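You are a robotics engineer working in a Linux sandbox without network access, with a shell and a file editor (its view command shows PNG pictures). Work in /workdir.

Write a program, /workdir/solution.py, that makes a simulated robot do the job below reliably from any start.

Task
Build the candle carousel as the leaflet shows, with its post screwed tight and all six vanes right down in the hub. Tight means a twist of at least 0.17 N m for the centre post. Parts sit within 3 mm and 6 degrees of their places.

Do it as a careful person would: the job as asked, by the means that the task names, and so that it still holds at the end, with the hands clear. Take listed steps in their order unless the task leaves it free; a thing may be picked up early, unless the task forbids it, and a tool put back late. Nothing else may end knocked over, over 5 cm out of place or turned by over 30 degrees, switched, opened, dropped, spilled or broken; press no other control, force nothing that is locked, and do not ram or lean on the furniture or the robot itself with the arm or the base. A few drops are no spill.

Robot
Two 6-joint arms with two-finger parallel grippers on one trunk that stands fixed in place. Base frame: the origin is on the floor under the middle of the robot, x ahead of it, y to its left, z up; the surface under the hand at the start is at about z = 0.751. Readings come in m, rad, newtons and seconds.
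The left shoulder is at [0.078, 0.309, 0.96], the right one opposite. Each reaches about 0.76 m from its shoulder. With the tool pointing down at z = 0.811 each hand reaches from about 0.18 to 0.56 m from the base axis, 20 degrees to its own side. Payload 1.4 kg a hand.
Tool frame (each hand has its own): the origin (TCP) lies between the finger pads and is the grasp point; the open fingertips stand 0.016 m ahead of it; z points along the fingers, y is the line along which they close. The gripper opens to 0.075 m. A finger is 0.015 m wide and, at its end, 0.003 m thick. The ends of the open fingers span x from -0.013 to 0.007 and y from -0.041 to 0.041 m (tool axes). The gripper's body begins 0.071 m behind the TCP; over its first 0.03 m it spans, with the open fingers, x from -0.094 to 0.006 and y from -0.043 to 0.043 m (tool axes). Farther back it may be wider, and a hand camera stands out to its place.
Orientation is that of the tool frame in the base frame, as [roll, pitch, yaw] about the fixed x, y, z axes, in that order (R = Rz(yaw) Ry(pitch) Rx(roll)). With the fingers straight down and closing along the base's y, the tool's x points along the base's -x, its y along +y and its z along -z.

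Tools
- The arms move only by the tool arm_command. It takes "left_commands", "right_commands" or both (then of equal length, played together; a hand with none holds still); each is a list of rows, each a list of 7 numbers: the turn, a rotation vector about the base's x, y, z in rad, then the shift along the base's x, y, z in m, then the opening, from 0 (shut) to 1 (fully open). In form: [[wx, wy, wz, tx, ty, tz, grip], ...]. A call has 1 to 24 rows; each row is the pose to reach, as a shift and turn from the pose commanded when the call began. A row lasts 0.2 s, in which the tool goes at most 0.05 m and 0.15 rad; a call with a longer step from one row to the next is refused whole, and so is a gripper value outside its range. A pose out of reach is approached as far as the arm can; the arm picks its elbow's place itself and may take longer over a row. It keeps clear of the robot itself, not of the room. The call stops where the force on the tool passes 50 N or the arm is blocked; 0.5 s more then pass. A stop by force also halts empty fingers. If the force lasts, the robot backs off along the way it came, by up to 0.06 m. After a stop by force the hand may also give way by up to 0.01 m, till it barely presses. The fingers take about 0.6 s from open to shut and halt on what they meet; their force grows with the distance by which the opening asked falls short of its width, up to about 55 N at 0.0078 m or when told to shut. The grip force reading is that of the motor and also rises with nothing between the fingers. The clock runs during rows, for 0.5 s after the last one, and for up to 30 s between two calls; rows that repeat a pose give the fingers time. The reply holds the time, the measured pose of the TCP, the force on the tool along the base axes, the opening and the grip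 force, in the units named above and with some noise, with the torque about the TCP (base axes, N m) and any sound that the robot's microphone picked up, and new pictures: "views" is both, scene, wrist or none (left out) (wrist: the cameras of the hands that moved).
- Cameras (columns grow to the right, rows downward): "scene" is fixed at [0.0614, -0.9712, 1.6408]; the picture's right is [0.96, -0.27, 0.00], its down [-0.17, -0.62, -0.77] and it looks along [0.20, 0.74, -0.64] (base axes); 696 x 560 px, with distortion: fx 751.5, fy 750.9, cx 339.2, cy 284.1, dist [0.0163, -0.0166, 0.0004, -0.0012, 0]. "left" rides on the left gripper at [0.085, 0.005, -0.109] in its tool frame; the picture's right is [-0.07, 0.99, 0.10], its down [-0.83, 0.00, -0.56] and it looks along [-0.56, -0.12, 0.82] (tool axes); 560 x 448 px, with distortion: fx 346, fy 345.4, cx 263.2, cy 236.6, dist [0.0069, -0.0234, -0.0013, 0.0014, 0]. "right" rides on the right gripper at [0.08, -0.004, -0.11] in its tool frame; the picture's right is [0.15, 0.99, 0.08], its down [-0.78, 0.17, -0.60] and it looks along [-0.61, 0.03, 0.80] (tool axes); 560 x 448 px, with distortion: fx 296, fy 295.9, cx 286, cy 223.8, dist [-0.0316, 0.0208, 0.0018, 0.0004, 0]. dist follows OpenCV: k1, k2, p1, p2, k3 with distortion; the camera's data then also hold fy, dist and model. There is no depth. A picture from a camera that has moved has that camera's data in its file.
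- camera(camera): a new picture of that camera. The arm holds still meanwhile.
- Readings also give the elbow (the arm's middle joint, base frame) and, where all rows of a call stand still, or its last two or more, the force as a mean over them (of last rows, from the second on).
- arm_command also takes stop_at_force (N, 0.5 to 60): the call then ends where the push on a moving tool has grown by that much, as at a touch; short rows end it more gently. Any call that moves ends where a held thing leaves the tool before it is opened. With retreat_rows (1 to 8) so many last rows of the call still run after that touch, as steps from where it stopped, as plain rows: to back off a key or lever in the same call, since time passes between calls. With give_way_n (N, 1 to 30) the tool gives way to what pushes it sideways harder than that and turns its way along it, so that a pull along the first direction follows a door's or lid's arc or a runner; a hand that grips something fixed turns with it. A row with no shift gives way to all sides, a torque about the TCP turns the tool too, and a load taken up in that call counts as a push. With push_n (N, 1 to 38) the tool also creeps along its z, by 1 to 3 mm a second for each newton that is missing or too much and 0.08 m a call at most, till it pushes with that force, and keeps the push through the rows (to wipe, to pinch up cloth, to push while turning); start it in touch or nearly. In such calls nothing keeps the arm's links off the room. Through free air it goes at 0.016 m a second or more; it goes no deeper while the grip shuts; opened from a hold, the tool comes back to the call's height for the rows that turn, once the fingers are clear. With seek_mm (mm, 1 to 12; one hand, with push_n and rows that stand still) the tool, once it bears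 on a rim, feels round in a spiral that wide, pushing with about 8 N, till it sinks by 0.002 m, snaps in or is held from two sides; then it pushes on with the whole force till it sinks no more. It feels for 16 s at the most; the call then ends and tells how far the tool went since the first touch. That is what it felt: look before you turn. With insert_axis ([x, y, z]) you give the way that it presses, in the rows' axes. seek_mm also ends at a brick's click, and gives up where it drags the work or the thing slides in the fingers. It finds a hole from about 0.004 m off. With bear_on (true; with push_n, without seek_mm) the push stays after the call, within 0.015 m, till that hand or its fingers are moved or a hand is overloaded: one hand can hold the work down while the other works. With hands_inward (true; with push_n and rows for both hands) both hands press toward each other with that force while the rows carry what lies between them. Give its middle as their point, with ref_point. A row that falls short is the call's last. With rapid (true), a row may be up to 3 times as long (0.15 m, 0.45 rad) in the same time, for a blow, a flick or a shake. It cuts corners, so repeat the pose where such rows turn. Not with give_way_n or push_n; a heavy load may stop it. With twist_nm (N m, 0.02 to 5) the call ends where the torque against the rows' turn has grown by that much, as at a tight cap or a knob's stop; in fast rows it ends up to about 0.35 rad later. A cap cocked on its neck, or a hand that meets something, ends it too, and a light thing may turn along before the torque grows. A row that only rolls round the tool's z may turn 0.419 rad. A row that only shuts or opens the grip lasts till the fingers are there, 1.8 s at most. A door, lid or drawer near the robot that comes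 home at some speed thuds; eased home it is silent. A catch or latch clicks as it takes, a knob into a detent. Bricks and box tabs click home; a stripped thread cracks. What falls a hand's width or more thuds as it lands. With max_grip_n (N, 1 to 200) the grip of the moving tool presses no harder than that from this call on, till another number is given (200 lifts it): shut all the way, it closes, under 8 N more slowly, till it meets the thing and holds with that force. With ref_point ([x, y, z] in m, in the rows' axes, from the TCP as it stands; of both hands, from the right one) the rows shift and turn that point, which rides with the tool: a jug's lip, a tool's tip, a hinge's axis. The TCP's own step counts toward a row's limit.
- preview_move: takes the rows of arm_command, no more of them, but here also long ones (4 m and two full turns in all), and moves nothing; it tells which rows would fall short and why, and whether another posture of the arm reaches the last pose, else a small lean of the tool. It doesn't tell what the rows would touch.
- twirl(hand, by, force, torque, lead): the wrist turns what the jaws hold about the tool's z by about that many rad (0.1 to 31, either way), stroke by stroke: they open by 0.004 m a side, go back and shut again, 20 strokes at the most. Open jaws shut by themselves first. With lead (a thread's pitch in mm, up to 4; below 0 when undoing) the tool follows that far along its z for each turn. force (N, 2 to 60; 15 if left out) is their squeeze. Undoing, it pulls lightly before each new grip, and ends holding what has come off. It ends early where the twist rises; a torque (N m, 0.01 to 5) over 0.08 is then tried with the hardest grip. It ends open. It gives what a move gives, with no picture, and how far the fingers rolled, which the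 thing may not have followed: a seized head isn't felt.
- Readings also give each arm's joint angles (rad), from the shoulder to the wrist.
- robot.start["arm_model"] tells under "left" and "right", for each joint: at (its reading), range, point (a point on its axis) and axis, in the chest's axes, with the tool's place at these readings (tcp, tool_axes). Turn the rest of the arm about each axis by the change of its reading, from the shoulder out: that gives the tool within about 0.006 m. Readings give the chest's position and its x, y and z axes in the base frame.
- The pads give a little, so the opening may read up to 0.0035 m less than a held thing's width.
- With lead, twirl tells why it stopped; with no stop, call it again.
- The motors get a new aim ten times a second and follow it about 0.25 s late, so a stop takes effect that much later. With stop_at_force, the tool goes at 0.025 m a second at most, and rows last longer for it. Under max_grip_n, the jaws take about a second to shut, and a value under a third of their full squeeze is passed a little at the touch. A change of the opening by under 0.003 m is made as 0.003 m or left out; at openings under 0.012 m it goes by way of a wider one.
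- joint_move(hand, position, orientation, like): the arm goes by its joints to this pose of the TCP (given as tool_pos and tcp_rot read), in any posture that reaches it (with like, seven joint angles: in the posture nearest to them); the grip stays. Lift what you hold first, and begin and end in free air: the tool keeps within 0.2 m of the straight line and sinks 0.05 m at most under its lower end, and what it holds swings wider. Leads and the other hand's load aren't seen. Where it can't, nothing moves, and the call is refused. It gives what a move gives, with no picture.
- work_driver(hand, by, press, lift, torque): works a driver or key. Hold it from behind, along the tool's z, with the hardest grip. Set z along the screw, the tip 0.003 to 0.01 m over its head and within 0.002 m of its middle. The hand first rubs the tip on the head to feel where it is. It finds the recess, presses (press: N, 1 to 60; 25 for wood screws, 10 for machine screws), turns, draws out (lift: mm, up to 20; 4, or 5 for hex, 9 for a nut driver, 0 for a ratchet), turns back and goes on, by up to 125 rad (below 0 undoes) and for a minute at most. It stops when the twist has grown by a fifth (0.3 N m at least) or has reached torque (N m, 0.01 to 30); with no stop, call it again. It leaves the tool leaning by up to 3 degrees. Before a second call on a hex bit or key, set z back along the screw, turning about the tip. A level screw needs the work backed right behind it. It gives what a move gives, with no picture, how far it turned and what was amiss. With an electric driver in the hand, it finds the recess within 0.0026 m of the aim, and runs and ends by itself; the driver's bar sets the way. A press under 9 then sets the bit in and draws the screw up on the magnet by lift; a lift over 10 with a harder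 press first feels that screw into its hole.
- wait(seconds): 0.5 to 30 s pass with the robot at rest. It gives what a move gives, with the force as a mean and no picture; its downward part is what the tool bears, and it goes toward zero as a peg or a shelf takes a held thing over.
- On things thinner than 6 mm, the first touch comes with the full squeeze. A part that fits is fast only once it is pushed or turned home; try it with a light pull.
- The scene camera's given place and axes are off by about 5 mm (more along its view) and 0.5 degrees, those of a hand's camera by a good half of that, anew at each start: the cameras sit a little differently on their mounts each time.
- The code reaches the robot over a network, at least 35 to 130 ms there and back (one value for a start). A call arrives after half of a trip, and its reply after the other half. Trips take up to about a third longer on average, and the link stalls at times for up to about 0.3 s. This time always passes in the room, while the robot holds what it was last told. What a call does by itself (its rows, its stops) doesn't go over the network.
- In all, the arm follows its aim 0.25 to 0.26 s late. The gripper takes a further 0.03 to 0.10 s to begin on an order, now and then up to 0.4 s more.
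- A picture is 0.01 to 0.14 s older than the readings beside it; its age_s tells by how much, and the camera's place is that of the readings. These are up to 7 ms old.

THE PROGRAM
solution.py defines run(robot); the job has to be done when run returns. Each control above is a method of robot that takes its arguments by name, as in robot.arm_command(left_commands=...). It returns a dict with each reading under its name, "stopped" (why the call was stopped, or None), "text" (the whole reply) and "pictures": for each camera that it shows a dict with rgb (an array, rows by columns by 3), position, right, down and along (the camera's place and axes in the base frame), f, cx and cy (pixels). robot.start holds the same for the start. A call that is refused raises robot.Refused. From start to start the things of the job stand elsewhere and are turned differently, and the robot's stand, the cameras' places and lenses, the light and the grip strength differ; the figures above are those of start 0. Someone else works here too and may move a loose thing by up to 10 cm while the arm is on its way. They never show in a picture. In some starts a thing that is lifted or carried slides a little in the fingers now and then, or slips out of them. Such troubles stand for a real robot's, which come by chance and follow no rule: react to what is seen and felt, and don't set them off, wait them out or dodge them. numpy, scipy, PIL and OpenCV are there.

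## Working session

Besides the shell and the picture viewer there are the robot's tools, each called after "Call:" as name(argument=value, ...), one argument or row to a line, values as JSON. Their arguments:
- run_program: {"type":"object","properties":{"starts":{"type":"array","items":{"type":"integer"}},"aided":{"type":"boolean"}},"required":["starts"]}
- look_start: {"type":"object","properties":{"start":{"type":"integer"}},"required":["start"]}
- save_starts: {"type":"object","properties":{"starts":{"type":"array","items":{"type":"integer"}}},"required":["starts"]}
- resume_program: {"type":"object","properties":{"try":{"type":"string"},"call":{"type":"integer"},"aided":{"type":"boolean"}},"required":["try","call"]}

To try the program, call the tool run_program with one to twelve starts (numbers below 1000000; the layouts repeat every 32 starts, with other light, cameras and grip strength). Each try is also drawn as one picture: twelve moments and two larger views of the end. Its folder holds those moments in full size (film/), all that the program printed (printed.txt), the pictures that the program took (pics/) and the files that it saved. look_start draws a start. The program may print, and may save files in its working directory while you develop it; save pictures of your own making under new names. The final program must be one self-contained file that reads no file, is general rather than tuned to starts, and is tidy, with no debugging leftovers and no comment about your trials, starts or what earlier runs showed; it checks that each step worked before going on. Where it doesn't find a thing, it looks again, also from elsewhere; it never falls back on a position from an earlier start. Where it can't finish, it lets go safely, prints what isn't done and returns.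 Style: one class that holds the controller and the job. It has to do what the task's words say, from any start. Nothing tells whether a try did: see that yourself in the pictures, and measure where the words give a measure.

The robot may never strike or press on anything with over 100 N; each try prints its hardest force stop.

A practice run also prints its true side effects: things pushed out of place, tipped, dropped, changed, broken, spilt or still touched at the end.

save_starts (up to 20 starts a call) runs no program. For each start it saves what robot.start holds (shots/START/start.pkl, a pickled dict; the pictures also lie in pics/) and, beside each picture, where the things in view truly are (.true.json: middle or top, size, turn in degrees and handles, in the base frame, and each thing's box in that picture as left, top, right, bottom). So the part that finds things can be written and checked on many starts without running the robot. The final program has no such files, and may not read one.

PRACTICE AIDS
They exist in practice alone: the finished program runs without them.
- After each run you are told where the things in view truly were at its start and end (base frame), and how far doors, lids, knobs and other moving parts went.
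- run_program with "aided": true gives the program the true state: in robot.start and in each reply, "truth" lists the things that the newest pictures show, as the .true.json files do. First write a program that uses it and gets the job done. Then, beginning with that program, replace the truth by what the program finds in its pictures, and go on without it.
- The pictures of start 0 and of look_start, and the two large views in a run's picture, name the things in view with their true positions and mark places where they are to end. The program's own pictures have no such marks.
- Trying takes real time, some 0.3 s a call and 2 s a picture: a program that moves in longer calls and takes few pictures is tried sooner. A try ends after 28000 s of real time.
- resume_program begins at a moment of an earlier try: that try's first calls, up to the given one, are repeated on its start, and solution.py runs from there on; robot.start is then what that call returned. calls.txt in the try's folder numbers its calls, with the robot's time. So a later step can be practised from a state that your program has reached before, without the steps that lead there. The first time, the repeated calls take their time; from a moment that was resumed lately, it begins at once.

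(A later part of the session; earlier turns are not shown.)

```bash
cd /workdir && cat src/o_hands.py src/f_grasps.py && cat dev.py sm lr
```

```text
    # ------------------------------------------------------------ taking hold and letting go

    def rate(self, arm, stops, opening, skip=(), least=0.005):
        """Cost of passing through the stops (each one tool pose per way): the tighter reach and room, the higher."""
        slack = self.joints(arm, np.array(stops))[1].min(0)
        costs, within, blocks = np.full(len(slack), np.inf), slack > 0.03, self.obstacles(arm, skip)
        room = np.min([self.clearance(arm, T[within], opening, loaded=False, blocks=blocks) for T in stops], axis=0)
        costs[within] = np.where(room > least, 0.05 / slack[within] + 0.012 / room.clip(least, 0.025), np.inf)
        return costs

    def best_grasp(self, offers, moves=()):
        """The cheapest grasp on offer (arm, thing, grasps) by which the thing can make these moves; None if none can."""
        best = Record(cost=np.inf)
        for arm, thing, grasps in offers:
            poses = thing.T @ grasps.T
            costs = grasps.costs + self.rate(arm, [shift(self.leeway * Z) @ poses, poses @ shift(-HOVER * Z)], grasps.opening)
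            for T in self.letdowns:
                costs += 3 * np.exp(-apart(T, poses, 30, 30) ** 2)
            fair = costs < best.cost
            if len(moves) and fair.any():
                costs[fair] += self.rate(arm, [move @ poses[fair] for move in moves], grasps.width, [thing]) / 2
            k = costs.argmin()
            if costs[k] < best.cost:
                best = Record(cost=costs[k], arm=arm, thing=thing, T=grasps.T[k], width=grasps.width,
                              opening=grasps.opening, relays=int(grasps.costs[k] / RELAY))
        return best if best.cost < np.inf else None

    def locate(self, arm, thing):
        """Sees exactly where the thing is, as this arm reckons."""
        view, start, tries = self.look(arm), thing.T, []
        thing.doubt = doubt(0.7, 6, 8, 4) if thing is self.base else doubt(4, 6, 8, 5)
        for reach in (0, 30):
            thing.T = start
            slide_onto(view, thing, thing.shape.pieces[0].stuff, reach)
            if self.refine([view], thing, ROUGH):
                tries.append(dict(vars(thing)))
        vars(thing).update(max(tries, key=lambda t: t["support"], default={"T": start}))
        self.log = view, start  # dev
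        if not tries:
            raise Setback(f"the {thing.kind} isn't where it was seen")

    def reach_for(self, offers, moves=()):
        """Puts open fingers round the best of the offers, looking on the way; returns the grasp."""
        for _ in range(2):
            grasp = self.best_grasp(offers, moves)
            if not grasp:
                raise Setback(f"no hand can take hold of the {offers[0][1].kind}")
            arm, thing = grasp.arm, grasp.thing
            arm.aiming = thing.T @ grasp.T
            self.travel(arm, arm.aiming @ shift(-HOVER * Z), grasp.opening)
            self.locate(arm, thing)
            if apart(arm.aiming, thing.T @ grasp.T, 5, 10) < 1:
                break
            offers = [offer for offer in offers if offer[0] is arm and offer[1] is thing]
        self.glide(arm, thing.T @ grasp.T @ shift(-0.02 * Z), 0.004)
        self.locate(arm, thing)
        self.glide(arm, thing.T @ grasp.T @ shift(-0.01 * Z), 0.003)
        self.settle(arm, thing.T @ grasp.T, 0.8 * MM)
        if norm((inv(self.aim(arm)) @ self.tool(arm))[:3, 3] / [5, 5, 6]) > MM:
            raise Setback(f"the fingers don't get round the {thing.kind}")
        return grasp

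    def holds(self, arm):
        return 0.4 * MM < self.width(arm) < arm.grasp.width + 2 * MM

    def take(self, grasp, squeeze):
        """Closes the fingers on the thing."""
        arm = grasp.arm
        arm.grasp = grasp
        self.grip(arm, 0, squeeze)
        if not self.holds(arm):
            self.grip(arm, grasp.opening)
            raise Setback(f"the fingers missed the {grasp.thing.kind}")
        arm.load, arm.hold = grasp.thing, inv(self.tool(arm)) @ grasp.thing.T

    def let_go(self, arm, play=0.009):
        """Opens the fingers a little and draws the hand back."""
        if arm.push:
            self.ease_off(arm)
        if arm.opening == 0:
            self.grip(arm, min(self.width(arm) + play + 1.5 * MM, OPEN))
        arm.load = arm.aiming = None
        poses = self.aim(arm) @ shift(np.linspace(-0.001, -0.035, 13)[:, None] * Z)
        count = np.argmax(np.r_[self.joints(arm, poses)[1] < -0.015, True])
        if count:
            self.follow(arm, poses[:count], lead=1)
        arm.droop = np.zeros(6)

    def see_hold(self, arm):
        """Sees that the load sits between the fingers as it was taken, or else how it has slid."""
        view, part, tries = self.look(arm), arm.load, []
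        if part.kind == "vane" and self.width(arm) < 6 * MM < arm.grasp.width:  # the stem has rolled flat
            arm.hold = arm.hold @ pose(wrap(heading(arm.hold[1, 1:3]), np.pi) * X)
        self.log = view, view.tool @ arm.hold  # dev
        for spreads, passes, bonus in ((doubt(0.5, 0.5, 0.5), FINE, 0.15), (doubt(10, 5, 4), ROUGH[:1] + ROUGH, 0)):
            part.T, part.doubt = view.tool @ arm.hold, spreads
            if self.holds(arm) and self.refine([view], part, passes):
                tries.append((part.match + bonus, part.T))
        if not tries:
            raise Setback(f"the {part.kind} isn't in the fingers as it was taken")
        part.T = max(tries, key=lambda t: t[0])[1]
        arm.hold = inv(view.tool) @ part.T

    def meeting_poses(self, giver):
        """Tool poses in which an arm can hold a part out to the other one, high over the table."""
        place = np.array([max(self.bench[0, 3] + 0.06, 0.37), 0, self.table + 0.32])
        yaw, lean, roll = grid([-25, 0, 25], [30, 55, 80], np.arange(-90, 91, 30)).T * DEG
        poses = shift(place) @ hand_turn(heading(place - giver.shoulder) + yaw, lean) @ pose(roll[:, None] * Z)
        return poses[self.joints(giver, poses)[1] > 0.08]

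    def fitting_costs(self, arm, kind):
        """For each grasp of a part's first site, the cost of fitting the part with it; endless where that can't be."""
        first, (least, best, most) = self.grasps[kind][0], FITS[kind].leans
        toward = heading(self.base.T[:3, 3] - arm.shoulder)
        seat = self.seats(kind)[0] if kind == "vane" else shift(self.seats(kind)[0, 2, 3] * Z)
        seats = pose((toward - first.yaw * DEG)[:, None] * Z, self.base.T[:3, 3]) @ seat
        seats[:, 2, 3] += self.host(kind).T[2, 3] - self.base.T[2, 3]
        slack = self.joints(arm, shift([[0 * Z], [0.035 * Z]]) @ seats @ first.T)[1].min(0)
        fits = (first.lean >= least) & (first.lean <= most) & (slack > 0.15) & np.isfinite(first.costs)
        hiding = 1.5 * (kind == "vane") * (first.yaw > 0)  # that way round, the blade hides the hub
        return np.where(fits, abs(first.lean - best) / 40 + 0.1 / slack.clip(0.15) + hiding, np.inf)

    def passable(self, giver, grasps, kind):
        """For each grasp, whether the other hand can take the part straight from it as it is to be fitted."""
        taker, first = self.other(giver), self.grasps[kind][0]
        costs = self.fitting_costs(taker, kind).reshape(-1, 48)
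        finals = first.T[(costs < costs.min(1, keepdims=True) + 0.25).ravel() & (first.yaw % 45 == 0)]
        takes = inv(grasps.T[:96])[:, None] @ finals  # further grasps only go round a round part
        balls = hand_balls(first.opening, taker.mount)
        places = balls[:, :3] @ np.swapaxes(takes[..., :3, :3], 2, 3) + takes[..., None, :3, 3]
        given, taken = np.nonzero((distance(hand_blocks(grasps.width), places) - balls[:, 3]).min(2) > 0.014)
        gives = self.meeting_poses(giver)[:, None]
        takes = gives @ takes[given, taken]
        aside = ((takes - gives) @ np.r_[-WRIST_TO_TCP, 1])[..., 1] * np.sign(taker.shoulder[1])
        ways = ((inverse(taker.shoulder, takes)[1] > 0.2) & (aside > 0.12)).sum(0)
        return np.resize(np.isin(np.arange(96), given[ways > 1]), len(grasps.T))

    def offers(self, arms, parts):
        """All grasps of loose parts; each hand-over that is needed before the part can be fitted costs RELAY."""
        result, kind = [], parts[0].kind
        for arm in arms:
            for grasps in self.grasps[kind]:
                costs = grasps.costs + RELAY * ~self.passable(arm, grasps, kind)
                if grasps is self.grasps[kind][0]:
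                    costs = np.minimum(costs, self.fitting_costs(arm, kind))
                result += [(arm, part, Record(**{**vars(grasps), "costs": costs})) for part in parts]
        return result

    def pick(self, kind):
        """Picks up the loose part of this kind that is easiest to get; returns the arm."""
        parts = self.loose(kind)
        if not parts:
            raise Setback(f"no loose {kind} is in sight")
        free = [part for part in parts if not self.covered(part)]
        offers, moves = self.offers(self.arms, free or parts), [shift(LIFT * Z)]
        for wider, self.leeway in ((0, 0), (0.02, 0), (0.04, 0), (0.04, 0.004), (0.06, 0.008), (0.08, 0.012)):
            self.fence_in(wider)
            grasp = self.best_grasp(offers, moves)
            if grasp and (grasp.relays < 2 or wider):
                break
        if grasp and kind == "vane":
            fitter = self.other(grasp.arm) if grasp.relays % 2 else grasp.arm
            self.turn_hub(fitter, HAND_DOWN if grasp.relays else grasp.T, 62)
        grasp, self.leeway = self.reach_for(offers, moves), 0.0
        arm, start = grasp.arm, self.aim(grasp.arm)
        self.take(grasp, min(FITS[kind].squeeze, 40))
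        grasp.thing.rest = grasp.thing.T
        for height in (LIFT / 2, LIFT):
            self.glide(arm, shift(height * Z) @ start, 0.0016, shake=0.3)
            if self.aim(arm)[2, 3] - self.tool(arm)[2, 3] > 0.008:
                self.glide(arm, start, 0.002, shake=0.3)
                self.grip(arm, grasp.opening)
                raise Setback(f"the {kind} sticks")
        self.see_hold(arm)
        arm.aiming = None
        return arm

    def covered(self, part):
        """Whether another loose part lies over this one."""
        blocks = [b for other in self.around(part) if other.kind in SITES for b in placed(other.blocks, other.T)]
        dots = apply(part.T, block_dots(part.blocks, 0.006))
        return distance(blocks, dots + np.arange(0.006, LIFT, 0.002)[:, None, None] * Z, 0.001).min() < 0

    def hand_over(self, giver):
        """Holds the load out over the table, where the other hand takes it by a better grasp; returns that arm."""
        taker, part, meant = self.other(giver), giver.load, giver.meant
        offers, poses = self.offers([taker], [part]), self.meeting_poses(giver)
        poses, costs = poses[self.clearance(giver, poses) > 0.025], []
        for T in poses:
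            giver.meant, part.T = self.joints(giver, T)[0], T @ giver.hold
            costs.append(getattr(self.best_grasp(offers), "cost", np.inf))
        giver.meant, part.T = meant, self.tool(giver) @ giver.hold
        if not np.isfinite(costs).any():
            raise Setback(f"the {part.kind} can't be handed over")
        self.travel(giver, poses[np.argmin(costs)])
        self.settle(giver, self.aim(giver), 2 * MM)
        self.see_hold(giver)
        self.take(self.reach_for(offers), min(FITS[part.kind].squeeze, 40))
        self.let_go(giver, 0.018)
        self.park(giver)
        self.see_hold(taker)
        taker.aiming = None
        return taker

    def put_down(self, arm):
        """Sets the load down on a free spot of the table, the way up that it was found."""
        part = arm.load
        places = PLACES[::8, ::8][self.area[::8, ::8]]
        places = places[(apply(inv(self.bench), places)[:, 0] > 0.08) & (norm(places - arm.shoulder * [1, 1, 0], axis=1) < 0.6)]
        lie = shift(-part.rest[:3, 3]) @ part.rest
        lie[2, 3] = self.table - apply(lie, block_dots(part.blocks))[:, 2].min()
        poses = (pose(np.arange(12)[:, None, None] * 30 * DEG * Z, places) @ lie @ inv(arm.hold)).reshape(-1, 4, 4)
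        slack = self.joints(arm, poses)[1]
        above = self.choose(arm, shift(0.02 * Z) @ poses[slack > 0.08], -slack[slack > 0.08], 0.019)
        self.travel(arm, above)
        self.glide(arm, shift(-0.021 * Z) @ above, 0.001)
        self.let_go(arm, 0.018)

# ---------------------------------------------------------------- grasps

HAND_DOWN = pose(np.pi * Y)
HOVER, LIFT = 0.045, 0.035
RELAY = 4.0

# Where the fingers may close: place, roll of their closing line about x, width, depth between them, cost.
SITES = {"post": [((0, 0, 104), 0, 2 * POST_R, 9, RELAY), ((0, 0, 50), 0, 13, 6, RELAY)],
         "candle": [((0, 0, 57), 0, 2 * CANDLE_R, 9, RELAY), ((0, 0, 14), 0, 2 * CANDLE_R, 4, RELAY)],
         "hub": [((0, 0, 15), 0, 2 * HUB_R, 7, RELAY)],
         "vane": [((4, 0, 2.5), 0, 3.8, 5, RELAY), ((24, 0, 0), 0, 3.8, 3, RELAY + 0.5),
                  ((16, 0, 0), 90, 2 * STEM_HALF, 3, RELAY + 1), ((74, 0, 0), 30, 42.1, 6, RELAY),
                  ((68, 13, 7.5), 120, 2, 4, RELAY), ((68, -13, -7.5), 120, 2, 4, RELAY),
                  ((0, 0, -17), 0, 3.8, 4, RELAY + 0.5),
                  *[((16, 0, 0), side * roll, width, 5, RELAY + 3)
                    for roll, width in ((22, 8), (45, 11), (68, 12.4)) for side in (-1, 1)]]}


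def hand_turn(yaw, pitch=0.0):
    """Tool orientations: fingers down, camera looking toward yaw, then leaned ahead."""
    yaw, pitch = (np.asarray(a, float)[..., None] for a in (yaw, pitch))
    return pose(yaw * Z) @ pose(-pitch * Y) @ HAND_DOWN


def make_grasps(site, scale, round_, leans=(-180, 179), play=0.018):
    """Tool poses that close on a site, in its part's frame; a round part can be taken from all sides."""
    place, roll, width, depth, cost = site
    yaw, lean = grid(np.arange(0, 360, 15 if round_ else 180), np.arange(leans[0], leans[1] + 1, 7.5)).T
    T = (pose(roll * DEG * X, np.array(place) * scale) @ hand_turn(yaw * DEG, lean * DEG)
         @ shift(np.array([0.3 * depth, 0, depth - 16]) * MM))
    return Record(T=T, yaw=yaw, lean=lean, costs=np.full(len(T), float(cost)), width=width * scale,
                  opening=min(width * scale + play, OPEN))


def part_grasps(kind, blocks, scale):
    """A loose part's grasps, site by site; those whose fingers would close on more than the site are barred."""
    families, dots = [make_grasps(site, scale, kind != "vane") for site in SITES[kind]], block_dots(blocks, 0.005)
    for grasps in families:
        x, y, z = np.moveaxis((dots - grasps.T[:, None, :3, 3]) @ grasps.T[:, :3, :3], 2, 0) / MM
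        caught = (z < 18) & (x < 7) & (x > 0.85 * z - 23) & (abs(y) > grasps.width / MM / 2 + 1)
        grasps.costs[caught.any(1)] = np.inf
    return families



# ================================================================ development only
import pickle,time,builtins,os,traceback,sys
np.set_printoptions(precision=3,suppress=True,linewidth=200,legacy='1.25')
_lf=open('out.txt','w')
def print(*a): builtins.print(*a,file=_lf,flush=True)
def mm(v): return (np.asarray(v)*1e3).round(1)
def fm(v,k=1): return '('+' '.join('%.*f'%(k,x) for x in np.ravel(v))+')'
def tw(T): t=twist(T);return '%sd %smm'%(fm(t[:3]/DEG),fm(t[3:]*1e3))
NAMES={'base':'carousel base','post':'centre post','hub':'vane hub','candle':'candle','vane':'wooden vane','leaflet':'leaflet','post board':'post board','vane board':'vane board'}
CEN={'post':[0,0,72.8],'hub':[0,0,12],'candle':[0,0,37],'vane':[38.3,0,-5.5],'base':[0,0,15.5]}
class Spy:
    def __init__(s,r): s.r=r;s.start=r.start;s.Refused=r.Refused;s.n=0;s.truth={};s.t=0;s.last_truth=[];s.note(r.start)
    def note(s,r):
        s.t=r.get('time',s.t)
        if r.get('truth') is not None and r.get('pictures'): s.last_truth=r['truth']
    def __getattr__(s,k):
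        def f(**kw):
            s.n+=1;r=getattr(s.r,k)(**kw);s.note(r)
            ex=[l for l in r['text'].split('\n') if l and not l.startswith(('time','left_','right_','chest','stops so far','taken','left joints','right joints'))]
            if ex:print('  !#%d'%s.n,k,' | '.join(ex)[:260])
            return r
        return f
class Stop(Exception):pass
class Dev(Carousel):
    limit=99
    def __init__(s,robot):
        Carousel.__init__(s,Spy(robot));os.makedirs('views',exist_ok=True)
    def say(s,*a): print('#%d t%.0f'%(s.robot.n,s.robot.t),*a)
    def look(s,arm):
        v=Carousel.look(s,arm);v.n=s.robot.n;v.truth=s.robot.last_truth
        pickle.dump(dict(rgb=v.rgb,valid=np.packbits(v.valid>0),focal=v.focal,centre=v.centre,T=v.T,tool=v.tool,told=v.told,side=arm.side,opening=v.opening,white=arm.white,other=(s.width(s.other(arm)),v.hands[1].T),truth=v.truth,scale=s.scale,table=s.table,things=s.things),open('views/%04d.pkl'%v.n,'wb'))
        return v
    def true(s,name,near=None):
        L=[t for t in s.robot.last_truth if t['name'].endswith(name) and 'centre' in t]
        if near is not None:L.sort(key=lambda t:norm(np.array(t['centre'])-near))
        return L
    def vs(s,t,TR=None):
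        c=s.spot(t,CEN.get(t.kind,[0,0,0]));L=[u for u in TR or s.robot.last_truth if u['name'].endswith(NAMES[t.kind]) and 'centre' in u]
        if not L:return ''
        u=min(L,key=lambda u:norm(u['centre']-c))
        return 'err%s tilt %.0f/%d'%(fm((c-u['centre'])*1e3,0),angle(t.T[:3,2],Z)/DEG,u['tilt'])+(' dyaw %.0f'%(wrap(heading(t.T[:3,0])-u['yaw']*DEG)/DEG) if t.kind=='vane' else '')
    def check(s,tag):
        s.say('CHECKPOINT',tag);pickle.dump({**{k:v for k,v in vars(s).items() if k not in('robot','reply','log')},'n':s.robot.n,'last_reply':{k:v for k,v in s.reply.items() if k!='pictures'}},open('state_%d.pkl'%s.robot.n,'wb'))
    def st(s,arm):
        T=s.tool(arm);A=s.aim(arm)
        return 'lag%s F%s w%.1f'%(fm((T[:3,3]-A[:3,3])*1e3),fm(s.reply[arm.side+'_ft_force'],0),s.reply[arm.side+'_width']*1e3)
    def snap(s,view,things,tag,**k): cv2.imwrite('views/%04d_%s.jpg'%(view.n,tag),draw(view,things,text='%d %s'%(view.n,tag),**k),[1,92])
    def calibrate(s,V):
        s.log=None
        try:Carousel.calibrate(s,V)
        finally:s.say('cal',s.log,'scale %.3f'%(s.scale*1e3),[round(b['size'][0]/.14,3) for b in s.true('base')],s.vs(s.base))
    def make_map(s,V):
        try:Carousel.make_map(s,V)
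        finally:
            TR=[t for v in V for t in v.truth];s.say('map',len(s.things),'missing',{k:n for k in FITS for n in [s.lacking(k)-sum(t.kind==k and t not in s.stand() for t in s.things)] if n},'edge %.2f'%s.bench[0,3],'base',fm(s.base.T[:3,3],3),'%.2f'%s.base.match)
            for t in s.things:
                if t.kind in SITES and(t.T[2,2]<.99 or t.match<.7):print('     ',t.kind,fm(middle(t),2),'%.2f'%t.match,s.vs(t,TR))
    def locate(s,arm,t):
        s.log=None
        try:Carousel.locate(s,arm,t)
        finally:
            if s.log:s.say(' locate',t.kind,tw(inv(s.log[1])@t.T),'m%.2f'%t.match,s.vs(t));s.snap(s.log[0],[t],'loc',pad=25)
    def see_hold(s,arm):
        t=arm.load
        try:Carousel.see_hold(s,arm)
        finally:s.say(' held',tw(inv(s.log[1])@t.T),'m%.2f'%getattr(t,'match',0),s.st(arm));s.snap(s.log[0],[t],'held',pad=25)
    def reach_for(s,offers,moves=()):
        g=Carousel.reach_for(s,offers,moves);s.say('grasp',g.arm.side,g.thing.kind,'cost %.1f'%g.cost,'r%d'%g.relays,'w%.0f'%(g.width*1e3),'lean %.0f'%(angle(g.T[:3,2],-Z)/DEG),'slack %.2f'%s.joints(g.arm,s.aim(g.arm))[1],s.st(g.arm));return g
    def take(s,g,f):
        try:Carousel.take(s,g,f)
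        except Setback:s.say(' take',s.st(g.arm));raise
    def choose_seat(s,arm):
        r=Carousel.choose_seat(s,arm);s.say('seat',arm.load.number,'cost %.1f'%s.log);return r
    def measure(s,arm,t):
        try:return Carousel.measure(s,arm,t)
        finally:
            V,t,h=s.log
            o=inv(h.T@t.seat)@t.T;f=apply(o,FITS[t.kind].foot*s.scale*Z);b=s.true('base')
            s.say('  meas',t.kind,'h%.1f'%(o[2,3]*1e3),fm(f[:2]*1e3),fm(twist(o)[:3]/DEG if t.kind=='vane' else o[:2,2]/DEG),'m%.2f %.2f'%(t.match,h.match),s.st(arm),*['B%s %d %d'%(fm(np.array(u['centre'][:2])*1e3,0),u['yaw'],u['tilt']) for u in b],*['P%d'%u['yaw'] for u in s.true(NAMES['post' if t.kind=='post' else 'hub'])[:t.kind in('post','vane')]])
            for v in V:s.snap(v,[t,h],'meas',pad=15)
    def stroke(s,arm,*a):
        r=Carousel.stroke(s,arm,*a);s.say('stroke %.2f'%r);return r
    def tighten(s,arm,stroke):
        r=Carousel.tighten(s,arm,stroke);s.say('tighten',fm(s.log,2));return r
    def on_setback(s):
        s.say('   at',' > '.join(f.name for f in traceback.extract_tb(sys.exc_info()[2])[1:]));s.check('setback');Dev.limit-=1
        if Dev.limit<=0:raise Stop()
    def persist(s,task,*a):
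        name=task.__name__
        if not a:
            if name in vars(s).setdefault('passed',[]):return
        s.check(name+' '+' '.join(a))
        if s.until and s.until(s,name,*a):raise Stop()
        Carousel.persist(s,task,*a);s.passed.append(name)
def draw(view,things,size=420,others=(),full=False,pad=12,text=None):
    U=[project(view,apply(t.T,outline(view,t,[o for o in [*things,*others] if o is not t]+view.hands,2)[0])) for t in things]
    uv=np.vstack(U+[np.zeros((0,2))]);ins=(uv>0).all(1)&(uv<view.valid.shape[::-1]).all(1)
    lo,hi=(np.zeros(2),np.array(view.valid.shape[::-1],float)) if full or not ins.any() else (uv[ins].min(0)-pad,uv[ins].max(0)+pad)
    k=size/(hi-lo).max()
    im=cv2.warpAffine(view.rgb[...,::-1],np.array([[k,0,-lo[0]*k],[0,k,-lo[1]*k]]),(size,int(size*0.8) if full else size),flags=cv2.INTER_CUBIC).clip(0,255).astype(np.uint8)
    for j,u in enumerate(U):
        for p in ((u-lo)*k).clip(-1e4,1e4): cv2.circle(im,tuple((p*16).astype(int)),11 if k>1.5 else 5,[(255,255,0),(255,0,255),(0,255,0)][j%3],-1,cv2.LINE_AA,4)
    if text:cv2.putText(im,text,(2,12),0,0.42,(0,0,0),3);cv2.putText(im,text,(2,12),0,0.42,(0,255,255),1)
    return im
class _U(pickle.Unpickler):
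    def find_class(s,m,n): return Record if n in('Record','SimpleNamespace') else super().find_class(m,n)
import types as _t
Record.__reduce__=lambda s:(_t.SimpleNamespace,(),{k:v for k,v in vars(s).items() if k!='log'})
def resume(robot,path):
    s=Dev.__new__(Dev);s.robot=Spy(robot);s.reply=robot.start;os.makedirs('views',exist_ok=True);vars(s).update(_U(open('/workdir/runs/'+path,'rb')).load());s.robot.n=s.n
    s.set_scale(s.scale);reshape(s)
    for a in s.arms:vars(a).setdefault('push',0.0)
    return s
def reshape(s):
    for t in s.things:t.shape,t.blocks=s.shapes[t.kind],s.blocks[t.kind]
    for k,L in s.fitted.items():
        for i in L if k!='hub' else ():h=s.host(k);h.shape=joined(h.shape,s.shapes[k],s.seats(k)[i]);h.blocks=h.blocks+placed(s.blocks[k],s.seats(k)[i])
def go(robot,state=None,until=None,limit=99,recover=False,cls=None):
    Dev.limit=limit;s=resume(robot,state) if state else (cls or Dev)(robot);Dev.until=staticmethod(until) if until else None;t=time.time();c=time.process_time()
    try:
        if recover:s.free_hands(True);s.survey(1.5)
        s.build()
    except Stop:pass
    except Exception:print(traceback.format_exc())
    s.say('END real %.0f cpu %.0f'%(time.time()-t,time.process_time()-c),{k:len(v) for k,v in s.fitted.items()});return s
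#!/usr/bin/env python3
# sm [RUN] : summary per start
import sys,glob,re,os
R=sys.argv[1] if len(sys.argv)>1 else sorted(os.listdir('/workdir/runs'))[-1][:3]
for d in sorted(glob.glob('/workdir/runs/%s*'%R),key=lambda d:int(d.split('start')[1])):
    L=open(d+'/out.txt').read().split('\n');o=[];step=''
    for i,l in enumerate(L):
        m=re.match(r'#(\d+) t\d+ CHECKPOINT (\w+) ?(\w*)',l)
        if m and m[2]!='setback':step=m[3] or m[2]
        if l.startswith('Setback'):o.append('   %s %s: %s [%s]'%(L[i+1].split()[0],step,l[9:90],' '.join(L[i+1].split(' at ')[1].split(' > ')[-3:])))
        if l.startswith('Traceback'):o+=['   '+x for x in L[i:i+40] if x and not x.startswith('#')][-4:]
    e=[l for l in L if ' END ' in l]
    print(os.path.basename(d),re.sub(r"['{}:,]",'',e[0]) if e else 'NO END '+L[-2][:80],'relay',sum(bool(re.search('grasp.*vane.* r[12] ',l)) for l in L));
    if o:print('\n'.join(o))
#!/usr/bin/env python3
# lr RUN lo hi [regex to drop]
import sys,glob,re
n=0
for l in open(glob.glob('/workdir/runs/%s'%sys.argv[1])[0]+'/out.txt'):
    m=re.match(r'\s*!?#(\d+)',l);n=int(m[1]) if m else n
    if int(sys.argv[2])<=n<=int(sys.argv[3]) and 'CHECKPOINT setback' not in l and not(len(sys.argv)>4 and re.search(sys.argv[4],l)):print(re.sub(r' +',' ',re.sub(r' t\d+| B\(.*\) \S+ \d+','',l.rstrip()))[:150])
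```

```bash
cd /workdir && cat src/n_survey.py
```

```text
    # ------------------------------------------------------------ getting to know the table

    def tour(self, arm, stray=0.0):
        """Pictures of this arm's half of the table from high above it; with stray, from new places."""
        views, outward = [], np.sign(arm.shoulder[1])
        for stop in TOUR:
            offsets = self.chance.uniform(-1, 1, (800, 5)) * np.linspace(0, 5, 800)[:, None]
            swing, reach, lean, turn, height = (np.r_[stop, 0.25] + offsets * [10, 0.04, 10, 30, 0.04]).T
            poses = (pose(outward * swing[:, None] * DEG * Z, np.r_[arm.shoulder[:2], self.table])
                     @ shift(np.c_[reach, 0 * reach, height]) @ hand_turn(0, lean * DEG)
                     @ pose(outward * turn[:, None] * DEG * Z))
            costs, within = abs(norm(offsets, axis=1) - stray), self.joints(arm, poses)[1] > 0
            self.travel(arm, self.choose(arm, poses[within], costs[within], 0.025, opening=OPEN), OPEN)
            views.append(self.look(arm))
        return views

    def circle(self, arm, target, count, ranges):
        """Pictures of the target from postures as different as can be."""
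        poses = self.viewpoints(arm, target, ranges, gaze=18)
        poses, views = poses[self.clearance(arm, poses, OPEN) > 0.025], []
        if len(poses) >= count:
            q = self.joints(arm, poses)[0] * [3, 1.5, 1, 1.5, 2, 0.7]
            chosen = [int(np.argmin(norm(q - q.mean(0), axis=1)))]
            while len(chosen) < count:
                chosen.append(int(np.argmax(norm(q[:, None] - q[chosen], axis=2).min(1))))
            for k in sorted(chosen, key=lambda k: q[k, 5]):
                self.travel(arm, poses[k], OPEN)
                views.append(self.look(arm))
        self.park(arm)
        return views

    def sight_base(self, view):
        """The base's pose in the camera's frame, however wrong the camera's own pose may be."""
        base = self.make_thing("base", self.base.T)
        base.doubt = doubt(6, 6, 30)
        slide_onto(view, base, "blue", 120)
        self.refine([view], base, ROUGH[:1] + ROUGH)
        return Record(view=view, seen=inv(view.T) @ base.T, spread=base.spread, match=base.match)

    def calibrate(self, views):
        """Finds the joints' errors, the parts' size and the base's pose that explain all these views of the base."""
        sights = [sight for sight in map(self.sight_base, views) if sight.match > 0.45]
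        if min(sum(sight.view.arm is arm for sight in sights) for arm in self.arms) < 4:
            raise Setback("the base can't be seen well enough")
        kept, start = [dict(vars(arm)) for arm in self.arms], sights[0].view.T @ sights[0].seen
        spreads = np.r_[np.array([1, 1, 1.5, 2.5, 2, 3]) * DEG, 0.015, [0.25 * DEG] * 3, [0.7 * MM] * 3]

        def misses(x):
            for arm, values in zip(self.arms, x[5:].reshape(2, -1) * spreads):
                arm.offsets, arm.sag = values[:6], 0.015 + values[6]
                arm.mount = pose(values[7:10], values[10:]) @ arm.seen_mount
            self.base.T = pose((heading(start[:3, 0]) + x[0]) * Z, start[:3, 3] + x[1:4])
            result = [x[5:]]
            for sight in sights:
                self.place_view(sight.view)
                miss = twist(inv(sight.view.T @ shift(x[4] * sight.seen[:3, 3]) @ sight.seen) @ self.base.T)
                miss[2] = wrap(miss[2], np.pi / 2)
                miss = np.linalg.solve(np.linalg.cholesky(2 * sight.spread + np.diag(doubt(.2, .2, .7) ** 2)), miss)
                result.append(miss / (1 + miss @ miss / 20) ** 0.35)
            return np.concatenate(result)

        x = least_squares(misses, np.zeros(5 + 2 * len(spreads)), x_scale="jac").x
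        self.log = np.sqrt(np.mean(misses(x) ** 2)), len(sights), len(views)  # dev
        if np.sqrt(np.mean(misses(x) ** 2)) > 1.5:
            for arm, values in zip(self.arms, kept):
                vars(arm).update(values)
            raise Setback("the views of the base don't agree")
        self.set_scale(self.scale * (1 + x[4]))
        self.base.shape, self.base.blocks, self.table = self.shapes["base"], self.blocks["base"], self.base.T[2, 3]
        for view in views:
            self.place_view(view)

    def around(self, *things):
        """The other things that may hide these."""
        return [other for other in self.things if other not in things and gap(other, things[0]) < 0.25
                and not other.kind == things[0].kind == "base"]

    def refine(self, views, thing, passes=CLOSE):
        """Fits the thing to the views, and tells whether it is there. Base and hub may have turned any amount."""
        others, starts, tries = self.around(thing), [thing.T], []
        if thing.kind in PERIODS:
            plain = Record(T=thing.T, doubt=thing.doubt, shape=Record(pieces=thing.shape.pieces[:1], marks=[]))
            fit(views, [plain], others, passes[:-4] + FINE[:1])
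            period, plain.shape = PERIODS[thing.kind], thing.shape
            span = 2 * np.pi if self.fitted["vane" if thing.kind == "hub" else "candle"] else period
            spin_onto(views[:1], plain, span)
            starts += list(plain.T @ pose(np.arange(0, span - 0.01, period)[:, None] * Z))
        for thing.T in starts:
            thing.fill = np.mean([filled(view, thing, others) for view in fit(views, [thing], others, passes)])
            tries.append(dict(vars(thing)))
        turns = [angle(t["T"][:3, 0], starts[0][:3, 0]) for t in tries]
        scores = [t["support"] * (t["match"] - 0.25 * (turn > 0.3)) - 10 * turn for t, turn in zip(tries, turns)]
        vars(thing).update(tries[np.argmax(scores)])
        return thing.match > 0.55 and thing.fill > 0.65 and thing.match + thing.fill > 1.38

    @staticmethod
    def best_views(thing, views, weights):
        dots = apply(thing.T, np.vstack([piece.corners for piece in thing.shape.pieces]))
        shown = [(sample(weight, project(view, dots[None])) > 0).mean() ** 2 / norm(view.T[:3, 3] - dots[0])
                 for view, weight in zip(views, weights)]
        return [views[k] for k in np.argsort(shown)[:-4:-1] if shown[k] >= 0.3 * max(shown)]

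    def verify(self, kind, guesses, views, weights, spreads):
        """Fits each guessed pose to the views that show it best, and adds the thing if one of them holds."""
        views, held = self.best_views(self.make_thing(kind, guesses[0]), views, weights), []
        for T in guesses:
            thing = self.make_thing(kind, T)
            thing.doubt = spreads
            thing.log = (0, [], views, T)  # dev
            if self.refine(views, thing) or kind in FIXTURES:
                least = 0.012 if thing.match > 0.75 else 0.035
                held += [thing] * all(gap(thing, other) > least for other in self.things if other.kind == kind)
        held = sorted(held, key=lambda thing: thing.support)[-1:]
        self.things += held
        return held

    def find(self, kind, count, views, hidden=()):
        """Adds up to count things of this kind that the views show: first those in racks, then those elsewhere."""
        found, weights = [], [usable(view) for view in views]
        for board in self.things:
            for place in RACKS.get((board.kind, kind), ()):
                found += self.verify(kind, [board.T @ shift(place * self.scale)], views, weights, doubt(1.5, 3, 5, 2))
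        if len(found) >= count:
            return
        weights = [usable(view, [*hidden, *found]) for view in views]
        lies = [pose(pitch * DEG * Y) @ pose(roll * DEG * X) for roll, pitch in LIES.get(kind, [(0, 0)])]
        spreads = doubt(8, 8, 6, 4) if kind in LIES else doubt(0.1, 3, 10, 1)
        headings = heading(-self.bench[:3, 1]) + np.array([-1, 1]) * (20 if kind == "leaflet" else 180) * DEG
        poses = likely_poses(views, weights, self.shapes[kind], lies, headings, self.area, self.table,
                             0.018 * (kind in LIES))
        racked = len(found)
        for _ in range(2 * (count - racked) + 3):
            if racked + sum(thing.match > 0.85 for thing in found[racked:]) == count or len(poses) == 0:
                break
            centres = (poses @ shift(self.shapes[kind].pieces[0].centre))[:, :3, 3]
            near = norm(centres - centres[0], axis=1) < 0.03
            guesses, rest = [], poses[near]
            while len(rest) and len(guesses) < len(lies):
                guesses.append(rest[0])
                rest = rest[(angle(rest[:, 2, :3], rest[0, 2, :3]) > 0.2)
                            | (angle(rest[:, :3, 0], rest[0, :3, 0]) > 0.6) & (kind == "vane")]
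            for thing in self.verify(kind, guesses, views, weights, spreads):
                found.append(thing)
                near |= distance(placed(thing.blocks, thing.T), centres) < 0.02
            poses = poses[~near]
        for thing in sorted(found[racked:], key=lambda thing: -thing.support)[count - racked:]:
            self.things.remove(thing)

    def find_parts(self, kind, count, views):
        """Finds loose parts, leaving out of the pictures what might be taken for them."""
        plain = {"vane": ["slate"], "post": ["slate", "pale"]}.get(kind, ["slate", "pale", "brown"])
        hidden = [Record(T=thing.T, shape=Record(pieces=[p for p in thing.shape.pieces if p.stuff not in plain]))
                  for thing in self.things]
        self.find(kind, count, views, hidden)

    def find_table(self, views):
        """Finds the table's front edge, the leaflet and the two boards."""
        green = evidence(views, [usable(view) for view in views], "green", [self.table])[..., 0] > 0.4
        centre = (self.base.T if self.bench is None else self.bench)[1, 3]
        columns = np.flatnonzero(abs(PLACES[0, :, 1] - centre) < 0.3)
        edge = PLACES[ndimage.binary_opening(green, np.ones((5, 5))).argmax(0)[columns], columns]
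        slope, start = theilslopes(edge[:, 0], edge[:, 1], method="joint")[:2]
        if self.bench is None:
            self.bench = pose(-np.arctan(slope) * Z, [start + slope * centre, centre, self.table])
        deep, wide, _ = np.moveaxis(apply(inv(self.bench), PLACES), 2, 0)
        self.area = (deep > 0.008) & (deep < 0.65) & (abs(wide) < 0.6)
        for kind in FIXTURES:
            self.find(kind, 1, views, self.things)

    def find_base(self, views):
        """Puts the base, with what stands on it, where the views show a wide patch of blue."""
        blue = evidence(views, [usable(view) for view in views], "blue", [self.table + BASE_TOP * self.scale])[..., 0]
        score = np.where(self.area, ndimage.gaussian_filter(blue.clip(0, 1), 0.045 / CELL), 0)
        if score.max() < 0.15:
            raise Setback("the base isn't in sight")
        move = shift(PLACES.reshape(-1, 3)[score.argmax()] + self.table * Z - self.base.T[:3, 3])
        for thing in self.stand():
            thing.T = move @ thing.T

    def stand(self):
        """The carousel as far as it is built."""
        return [thing for thing in (self.base, self.hub, self.started) if thing]

    def find_stand(self, views):
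        """Finds the base anew, and then the hub on it."""
        weights = [usable(view) for view in views]
        self.find_base(views)
        for host, spreads in ((self.base, doubt(0.5, 10, 15, 3)), (self.hub, doubt(3, 10, 4, 2))):
            if host:
                before, host.doubt = host.T, spreads
                self.refine(self.best_views(host, views, weights), host, ROUGH[:1] + ROUGH)
                for thing in self.stand()[self.stand().index(host) + 1:]:
                    thing.T = host.T @ inv(before) @ thing.T

    def fence_in(self, wider=0.0):
        """Bars the low air all round the work, where other things may stand unseen, and the shelf beside the table."""
        rims = [apply(inv(self.bench) @ thing.T, block_dots(thing.blocks, 0.1))[:, None] + ring(0.04 + wider, 0)
                if thing.kind in BOARDS else apply(inv(self.bench), middle(thing)) + ring(0.115 + wider, 0)
                for thing in self.things if thing.kind != "leaflet"]
        deep, wide, _ = np.vstack([rim.reshape(-1, 3) for rim in rims]).T
        left, right = wide.max(), wide.min()
        shelf = min(0.55, *[(inv(self.bench) @ board.T)[1, 3] + 0.275 for board in self.loose("vane board")])
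        self.shelf = apply(self.bench, shelf * Y)[1]
        self.fences = placed([block((0, left, 0), (1, 1, 0.135)), block((0, -1, 0), (1, right, 0.135)),
                              block((deep[wide > -0.1].max(), 0, 0), (1, 1, 0.135)),
                              block((deep[wide < 0.1].max(), -1, 0), (1, 0, 0.135)),
                              block((-1, shelf, 0), (1, 2, 1))], self.bench)

    def in_seat(self, part, views):
        """Whether the views show the part standing in its seat, however deep."""
        seat, entry = self.host(part.kind).T @ part.seat, FITS[part.kind].entry * self.scale
        part.T, part.doubt, tries = seat, doubt(3, 3, 1, 3), []
        views = self.best_views(part, views, [usable(view) for view in views])
        for share in (0.1, 0.45, 0.8):
            part.T = seat @ shift(share * entry * Z)
            if self.refine(views, part):
                tries.append((part.support, part.T))
        part.T = max(tries, key=lambda t: t[0], default=(0, seat))[1]
        return bool(tries)

    def make_map(self, views):
        """Finds everything anew in these views. A started part counts as fallen out only if it shows up elsewhere."""
        fixtures, part = [thing for thing in self.things if thing.kind in FIXTURES], self.last_started
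        self.find_stand(views)
        self.started = part if part and self.in_seat(part, views) else None
        self.things = self.stand()
        self.find_table(views)
        self.things += [thing for thing in fixtures if all(thing.kind != found.kind for found in self.things)]
        for kind in ("post", "hub", "candle", "vane"):
            if self.lacking(kind):
                self.find_parts(kind, self.lacking(kind), views)
        if part is not self.started and sum(thing.match > 0.75 for thing in self.loose(part.kind)) <= part.fellows:
            self.started = part
            self.things.append(part)
        if sum(thing.kind in FIXTURES for thing in self.things) < len(FIXTURES):
            raise Setback("the leaflet or a board isn't in sight")
        self.fence_in()

    def loose(self, kind):
        return [thing for thing in self.things if thing.kind == kind and thing not in self.stand()]

    def survey(self, stray):
        """Looks over the table, and closely at where a grasp last failed; while parts are missing, from elsewhere too.

        With a part in hand, it looks only for the stand.
        """
        free, views = [arm for arm in self.arms if not arm.load], []
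        for further in (0, 0.6, 1.2):
            for arm in free:
                views += self.tour(arm, stray + further)
                for T in self.letdowns[-1:]:
                    views += self.circle(arm, T[:3, 3], 3, [0.2, 0.25])
                self.park(arm)
            if len(free) < 2:
                return self.find_stand(views)
            self.make_map(views)
            if all(len(self.loose(kind)) >= self.lacking(kind) for kind in FITS):
                return

    def get_bearings(self):
        """A first look at the table, and a first calibration, from high above everything."""
        views, sights = [], []
        self.park(self.left)
        for arm in (self.right, self.left):
            tour = self.tour(arm)
            self.find_fingers(arm, tour)
            views += tour
            self.find_base(tour)
            sights += self.circle(arm, self.base.T[:3, 3], 5, [0.32, 0.36, 0.41, 0.46])
        self.calibrate(sights)
        for view in views:
            self.place_view(view)
        self.make_map(views + sights)

    def tune_arms(self):
        """Calibrates the arms in the postures in which they will work."""
        self.calibrate([view for arm in self.arms
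                        for view in self.circle(arm, self.base.T[:3, 3], 7, [0.2, 0.24, 0.28, 0.33])])
        self.survey(0.8)
```

```bash
cd /workdir && cat src/a_geom.py
```

```text
"""Builds the candle carousel: post, four candles, hub and six vanes, in the leaflet's order.

Every part is found by fitting its outline to the hand cameras' pictures. The arms first
calibrate themselves on the carousel's base; from then on all poses are true ones, in metres
in the robot's base frame. The parts' own measures are in millimetres at their smallest size.
"""
import cv2
import numpy as np
from numpy.linalg import inv, norm
from scipy import ndimage
from scipy.optimize import least_squares
from scipy.spatial import ConvexHull
from scipy.spatial.transform import Rotation
from scipy.stats import theilslopes

DEG = np.pi / 180
MM = 1e-3
X, Y, Z = np.eye(3)


class Record:
    """A bag of named values."""

    def __init__(self, **values):
        vars(self).update(values)


# ---------------------------------------------------------------- poses

def pose(turn=(0, 0, 0), place=(0, 0, 0)):
    """4 x 4 poses from rotation vectors and places (one or many)."""
    turn, place = np.broadcast_arrays(np.asarray(turn, float), np.asarray(place, float))
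    T = np.zeros(turn.shape[:-1] + (4, 4))
    T[..., :3, :3] = Rotation.from_rotvec(turn.reshape(-1, 3).copy()).as_matrix().reshape(turn.shape + (3,))
    T[..., :3, 3] = place
    T[..., 3, 3] = 1
    return T


def shift(by):
    return pose(place=by)


def frame(place, z, x):
    """The pose at this place with this z axis, its x axis as near to x as can be."""
    T = shift(place)
    T[:3, 2] = unit(z)
    T[:3, 1] = unit(np.cross(z, x))
    T[:3, 0] = np.cross(T[:3, 1], T[:3, 2])
    return T


def about(point, turn):
    """A turn about an axis through this point."""
    return pose(turn, point) @ shift(-np.asarray(point))


def twist(T):
    """Rotation vector and place of a pose, as six numbers."""
    return np.concatenate([Rotation.from_matrix(T[..., :3, :3]).as_rotvec(), T[..., :3, 3]], -1)


def apart(A, B, degrees, millimetres):
    """How far poses differ, counting so many degrees or millimetres as one."""
    return norm(twist(inv(A) @ B) / np.repeat([degrees * DEG, millimetres * MM], 3), axis=-1)


def between(A, B, parts):
    """Poses on the straight way from A to B."""
    parts = np.asarray(parts)[:, None]
    T = pose(parts * twist(B @ inv(A))[:3]) @ A
    T[:, :3, 3] = A[:3, 3] + parts * (B[:3, 3] - A[:3, 3])
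    return T


def apply(T, points):
    return np.asarray(points) @ T[:3, :3].T + T[:3, 3]


def unit(v):
    return v / np.maximum(norm(v, axis=-1, keepdims=True), 1e-12)


def heading(v):
    return np.arctan2(v[..., 1], v[..., 0])


def angle(a, b):
    return np.arccos(np.clip((unit(a) * unit(b)).sum(-1), -1, 1))


def wrap(a, period=2 * np.pi):
    return (a + period / 2) % period - period / 2


def grid(*axes):
    """All combinations of the values, one per row."""
    return np.stack(np.meshgrid(*axes, indexing="ij"), -1).reshape(-1, len(axes)).astype(float)


# ---------------------------------------------------------------- the arm

SHOULDER_OUT, UPPER_ARM, WRIST_LINK = 0.02, 0.264, 0.074
FOREARM, FOREARM_BEND = np.hypot(0.245, 0.06), np.arctan2(0.06, 0.245)
WRIST_TO_TCP = np.array([0.044, 0, 0.1663])
TOOL_AHEAD = pose(Y * np.pi / 2)
JOINT_LOW = np.array([-2.5, -1.53, 0.035, -1.535, -1.535, -2.059])
JOINT_HIGH = np.array([2.5, 2.05, 3.05, 1.535, 1.535, 2.059])
OPEN = 0.075


def forward(shoulder, q):
    """Tool pose, and the places of elbow, wrist pitch joint and wrist, for joint angles."""
    q = np.asarray(q)[..., None]
    out = np.cos(q[..., 0, :]) * X + np.sin(q[..., 0, :]) * Y
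    upper = q[..., 1, :]
    fore = upper + q[..., 2, :] - FOREARM_BEND
    last = upper + q[..., 2, :] + q[..., 3, :]
    elbow = shoulder + SHOULDER_OUT * out + UPPER_ARM * (np.sin(upper) * out + np.cos(upper) * Z)
    knuckle = elbow + FOREARM * (np.sin(fore) * out + np.cos(fore) * Z)
    wrist = knuckle + WRIST_LINK * (np.sin(last) * out + np.cos(last) * Z)
    T = (pose(q[..., 0, :] * Z, wrist) @ pose((last - np.pi / 2) * Y) @ pose(q[..., 4, :] * Z)
         @ pose(q[..., 5, :] * X) @ TOOL_AHEAD @ shift(WRIST_TO_TCP))
    return T, elbow, knuckle, wrist


def jacobian(shoulder, q):
    """Turn and shift of the tool for each joint's motion, one joint per row."""
    T, moved = forward(shoulder, q)[0], forward(shoulder, q + 1e-5 * np.eye(6))[0]
    return np.c_[twist(moved @ inv(T))[:, :3], moved[:, :3, 3] - T[:3, 3]] / 1e-5


def inverse(shoulder, T):
    """Joint angles for tool poses, and how far they stay from the arm's limits (below 0: out of reach)."""
    wrist = T[..., :3, 3] - T[..., :3, :3] @ WRIST_TO_TCP - shoulder
    swing = heading(wrist)
    R = pose(-swing[..., None] * Z) @ T @ TOOL_AHEAD.T
    pitch = np.arctan2(-R[..., 2, 0], R[..., 0, 0])
    side = np.arcsin(np.clip(R[..., 1, 0], -1, 1))
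    roll = np.arctan2(-R[..., 1, 2], R[..., 1, 1])
    out = norm(wrist[..., :2], axis=-1) - SHOULDER_OUT - WRIST_LINK * np.cos(pitch)
    up = wrist[..., 2] + WRIST_LINK * np.sin(pitch)
    stretch = (out ** 2 + up ** 2 - UPPER_ARM ** 2 - FOREARM ** 2) / (2 * UPPER_ARM * FOREARM)
    bend = np.arccos(np.clip(stretch, -1, 1))
    upper = np.arctan2(out, up) - np.arctan2(FOREARM * np.sin(bend), UPPER_ARM + FOREARM * np.cos(bend))
    elbow = bend + FOREARM_BEND
    q = np.stack([swing, upper, elbow, pitch + np.pi / 2 - upper - elbow, side, roll], -1)
    slack = np.minimum(q - JOINT_LOW, JOINT_HIGH - q).min(-1)
    return q, np.minimum(slack, 1.5 * (0.96 - stretch))
```

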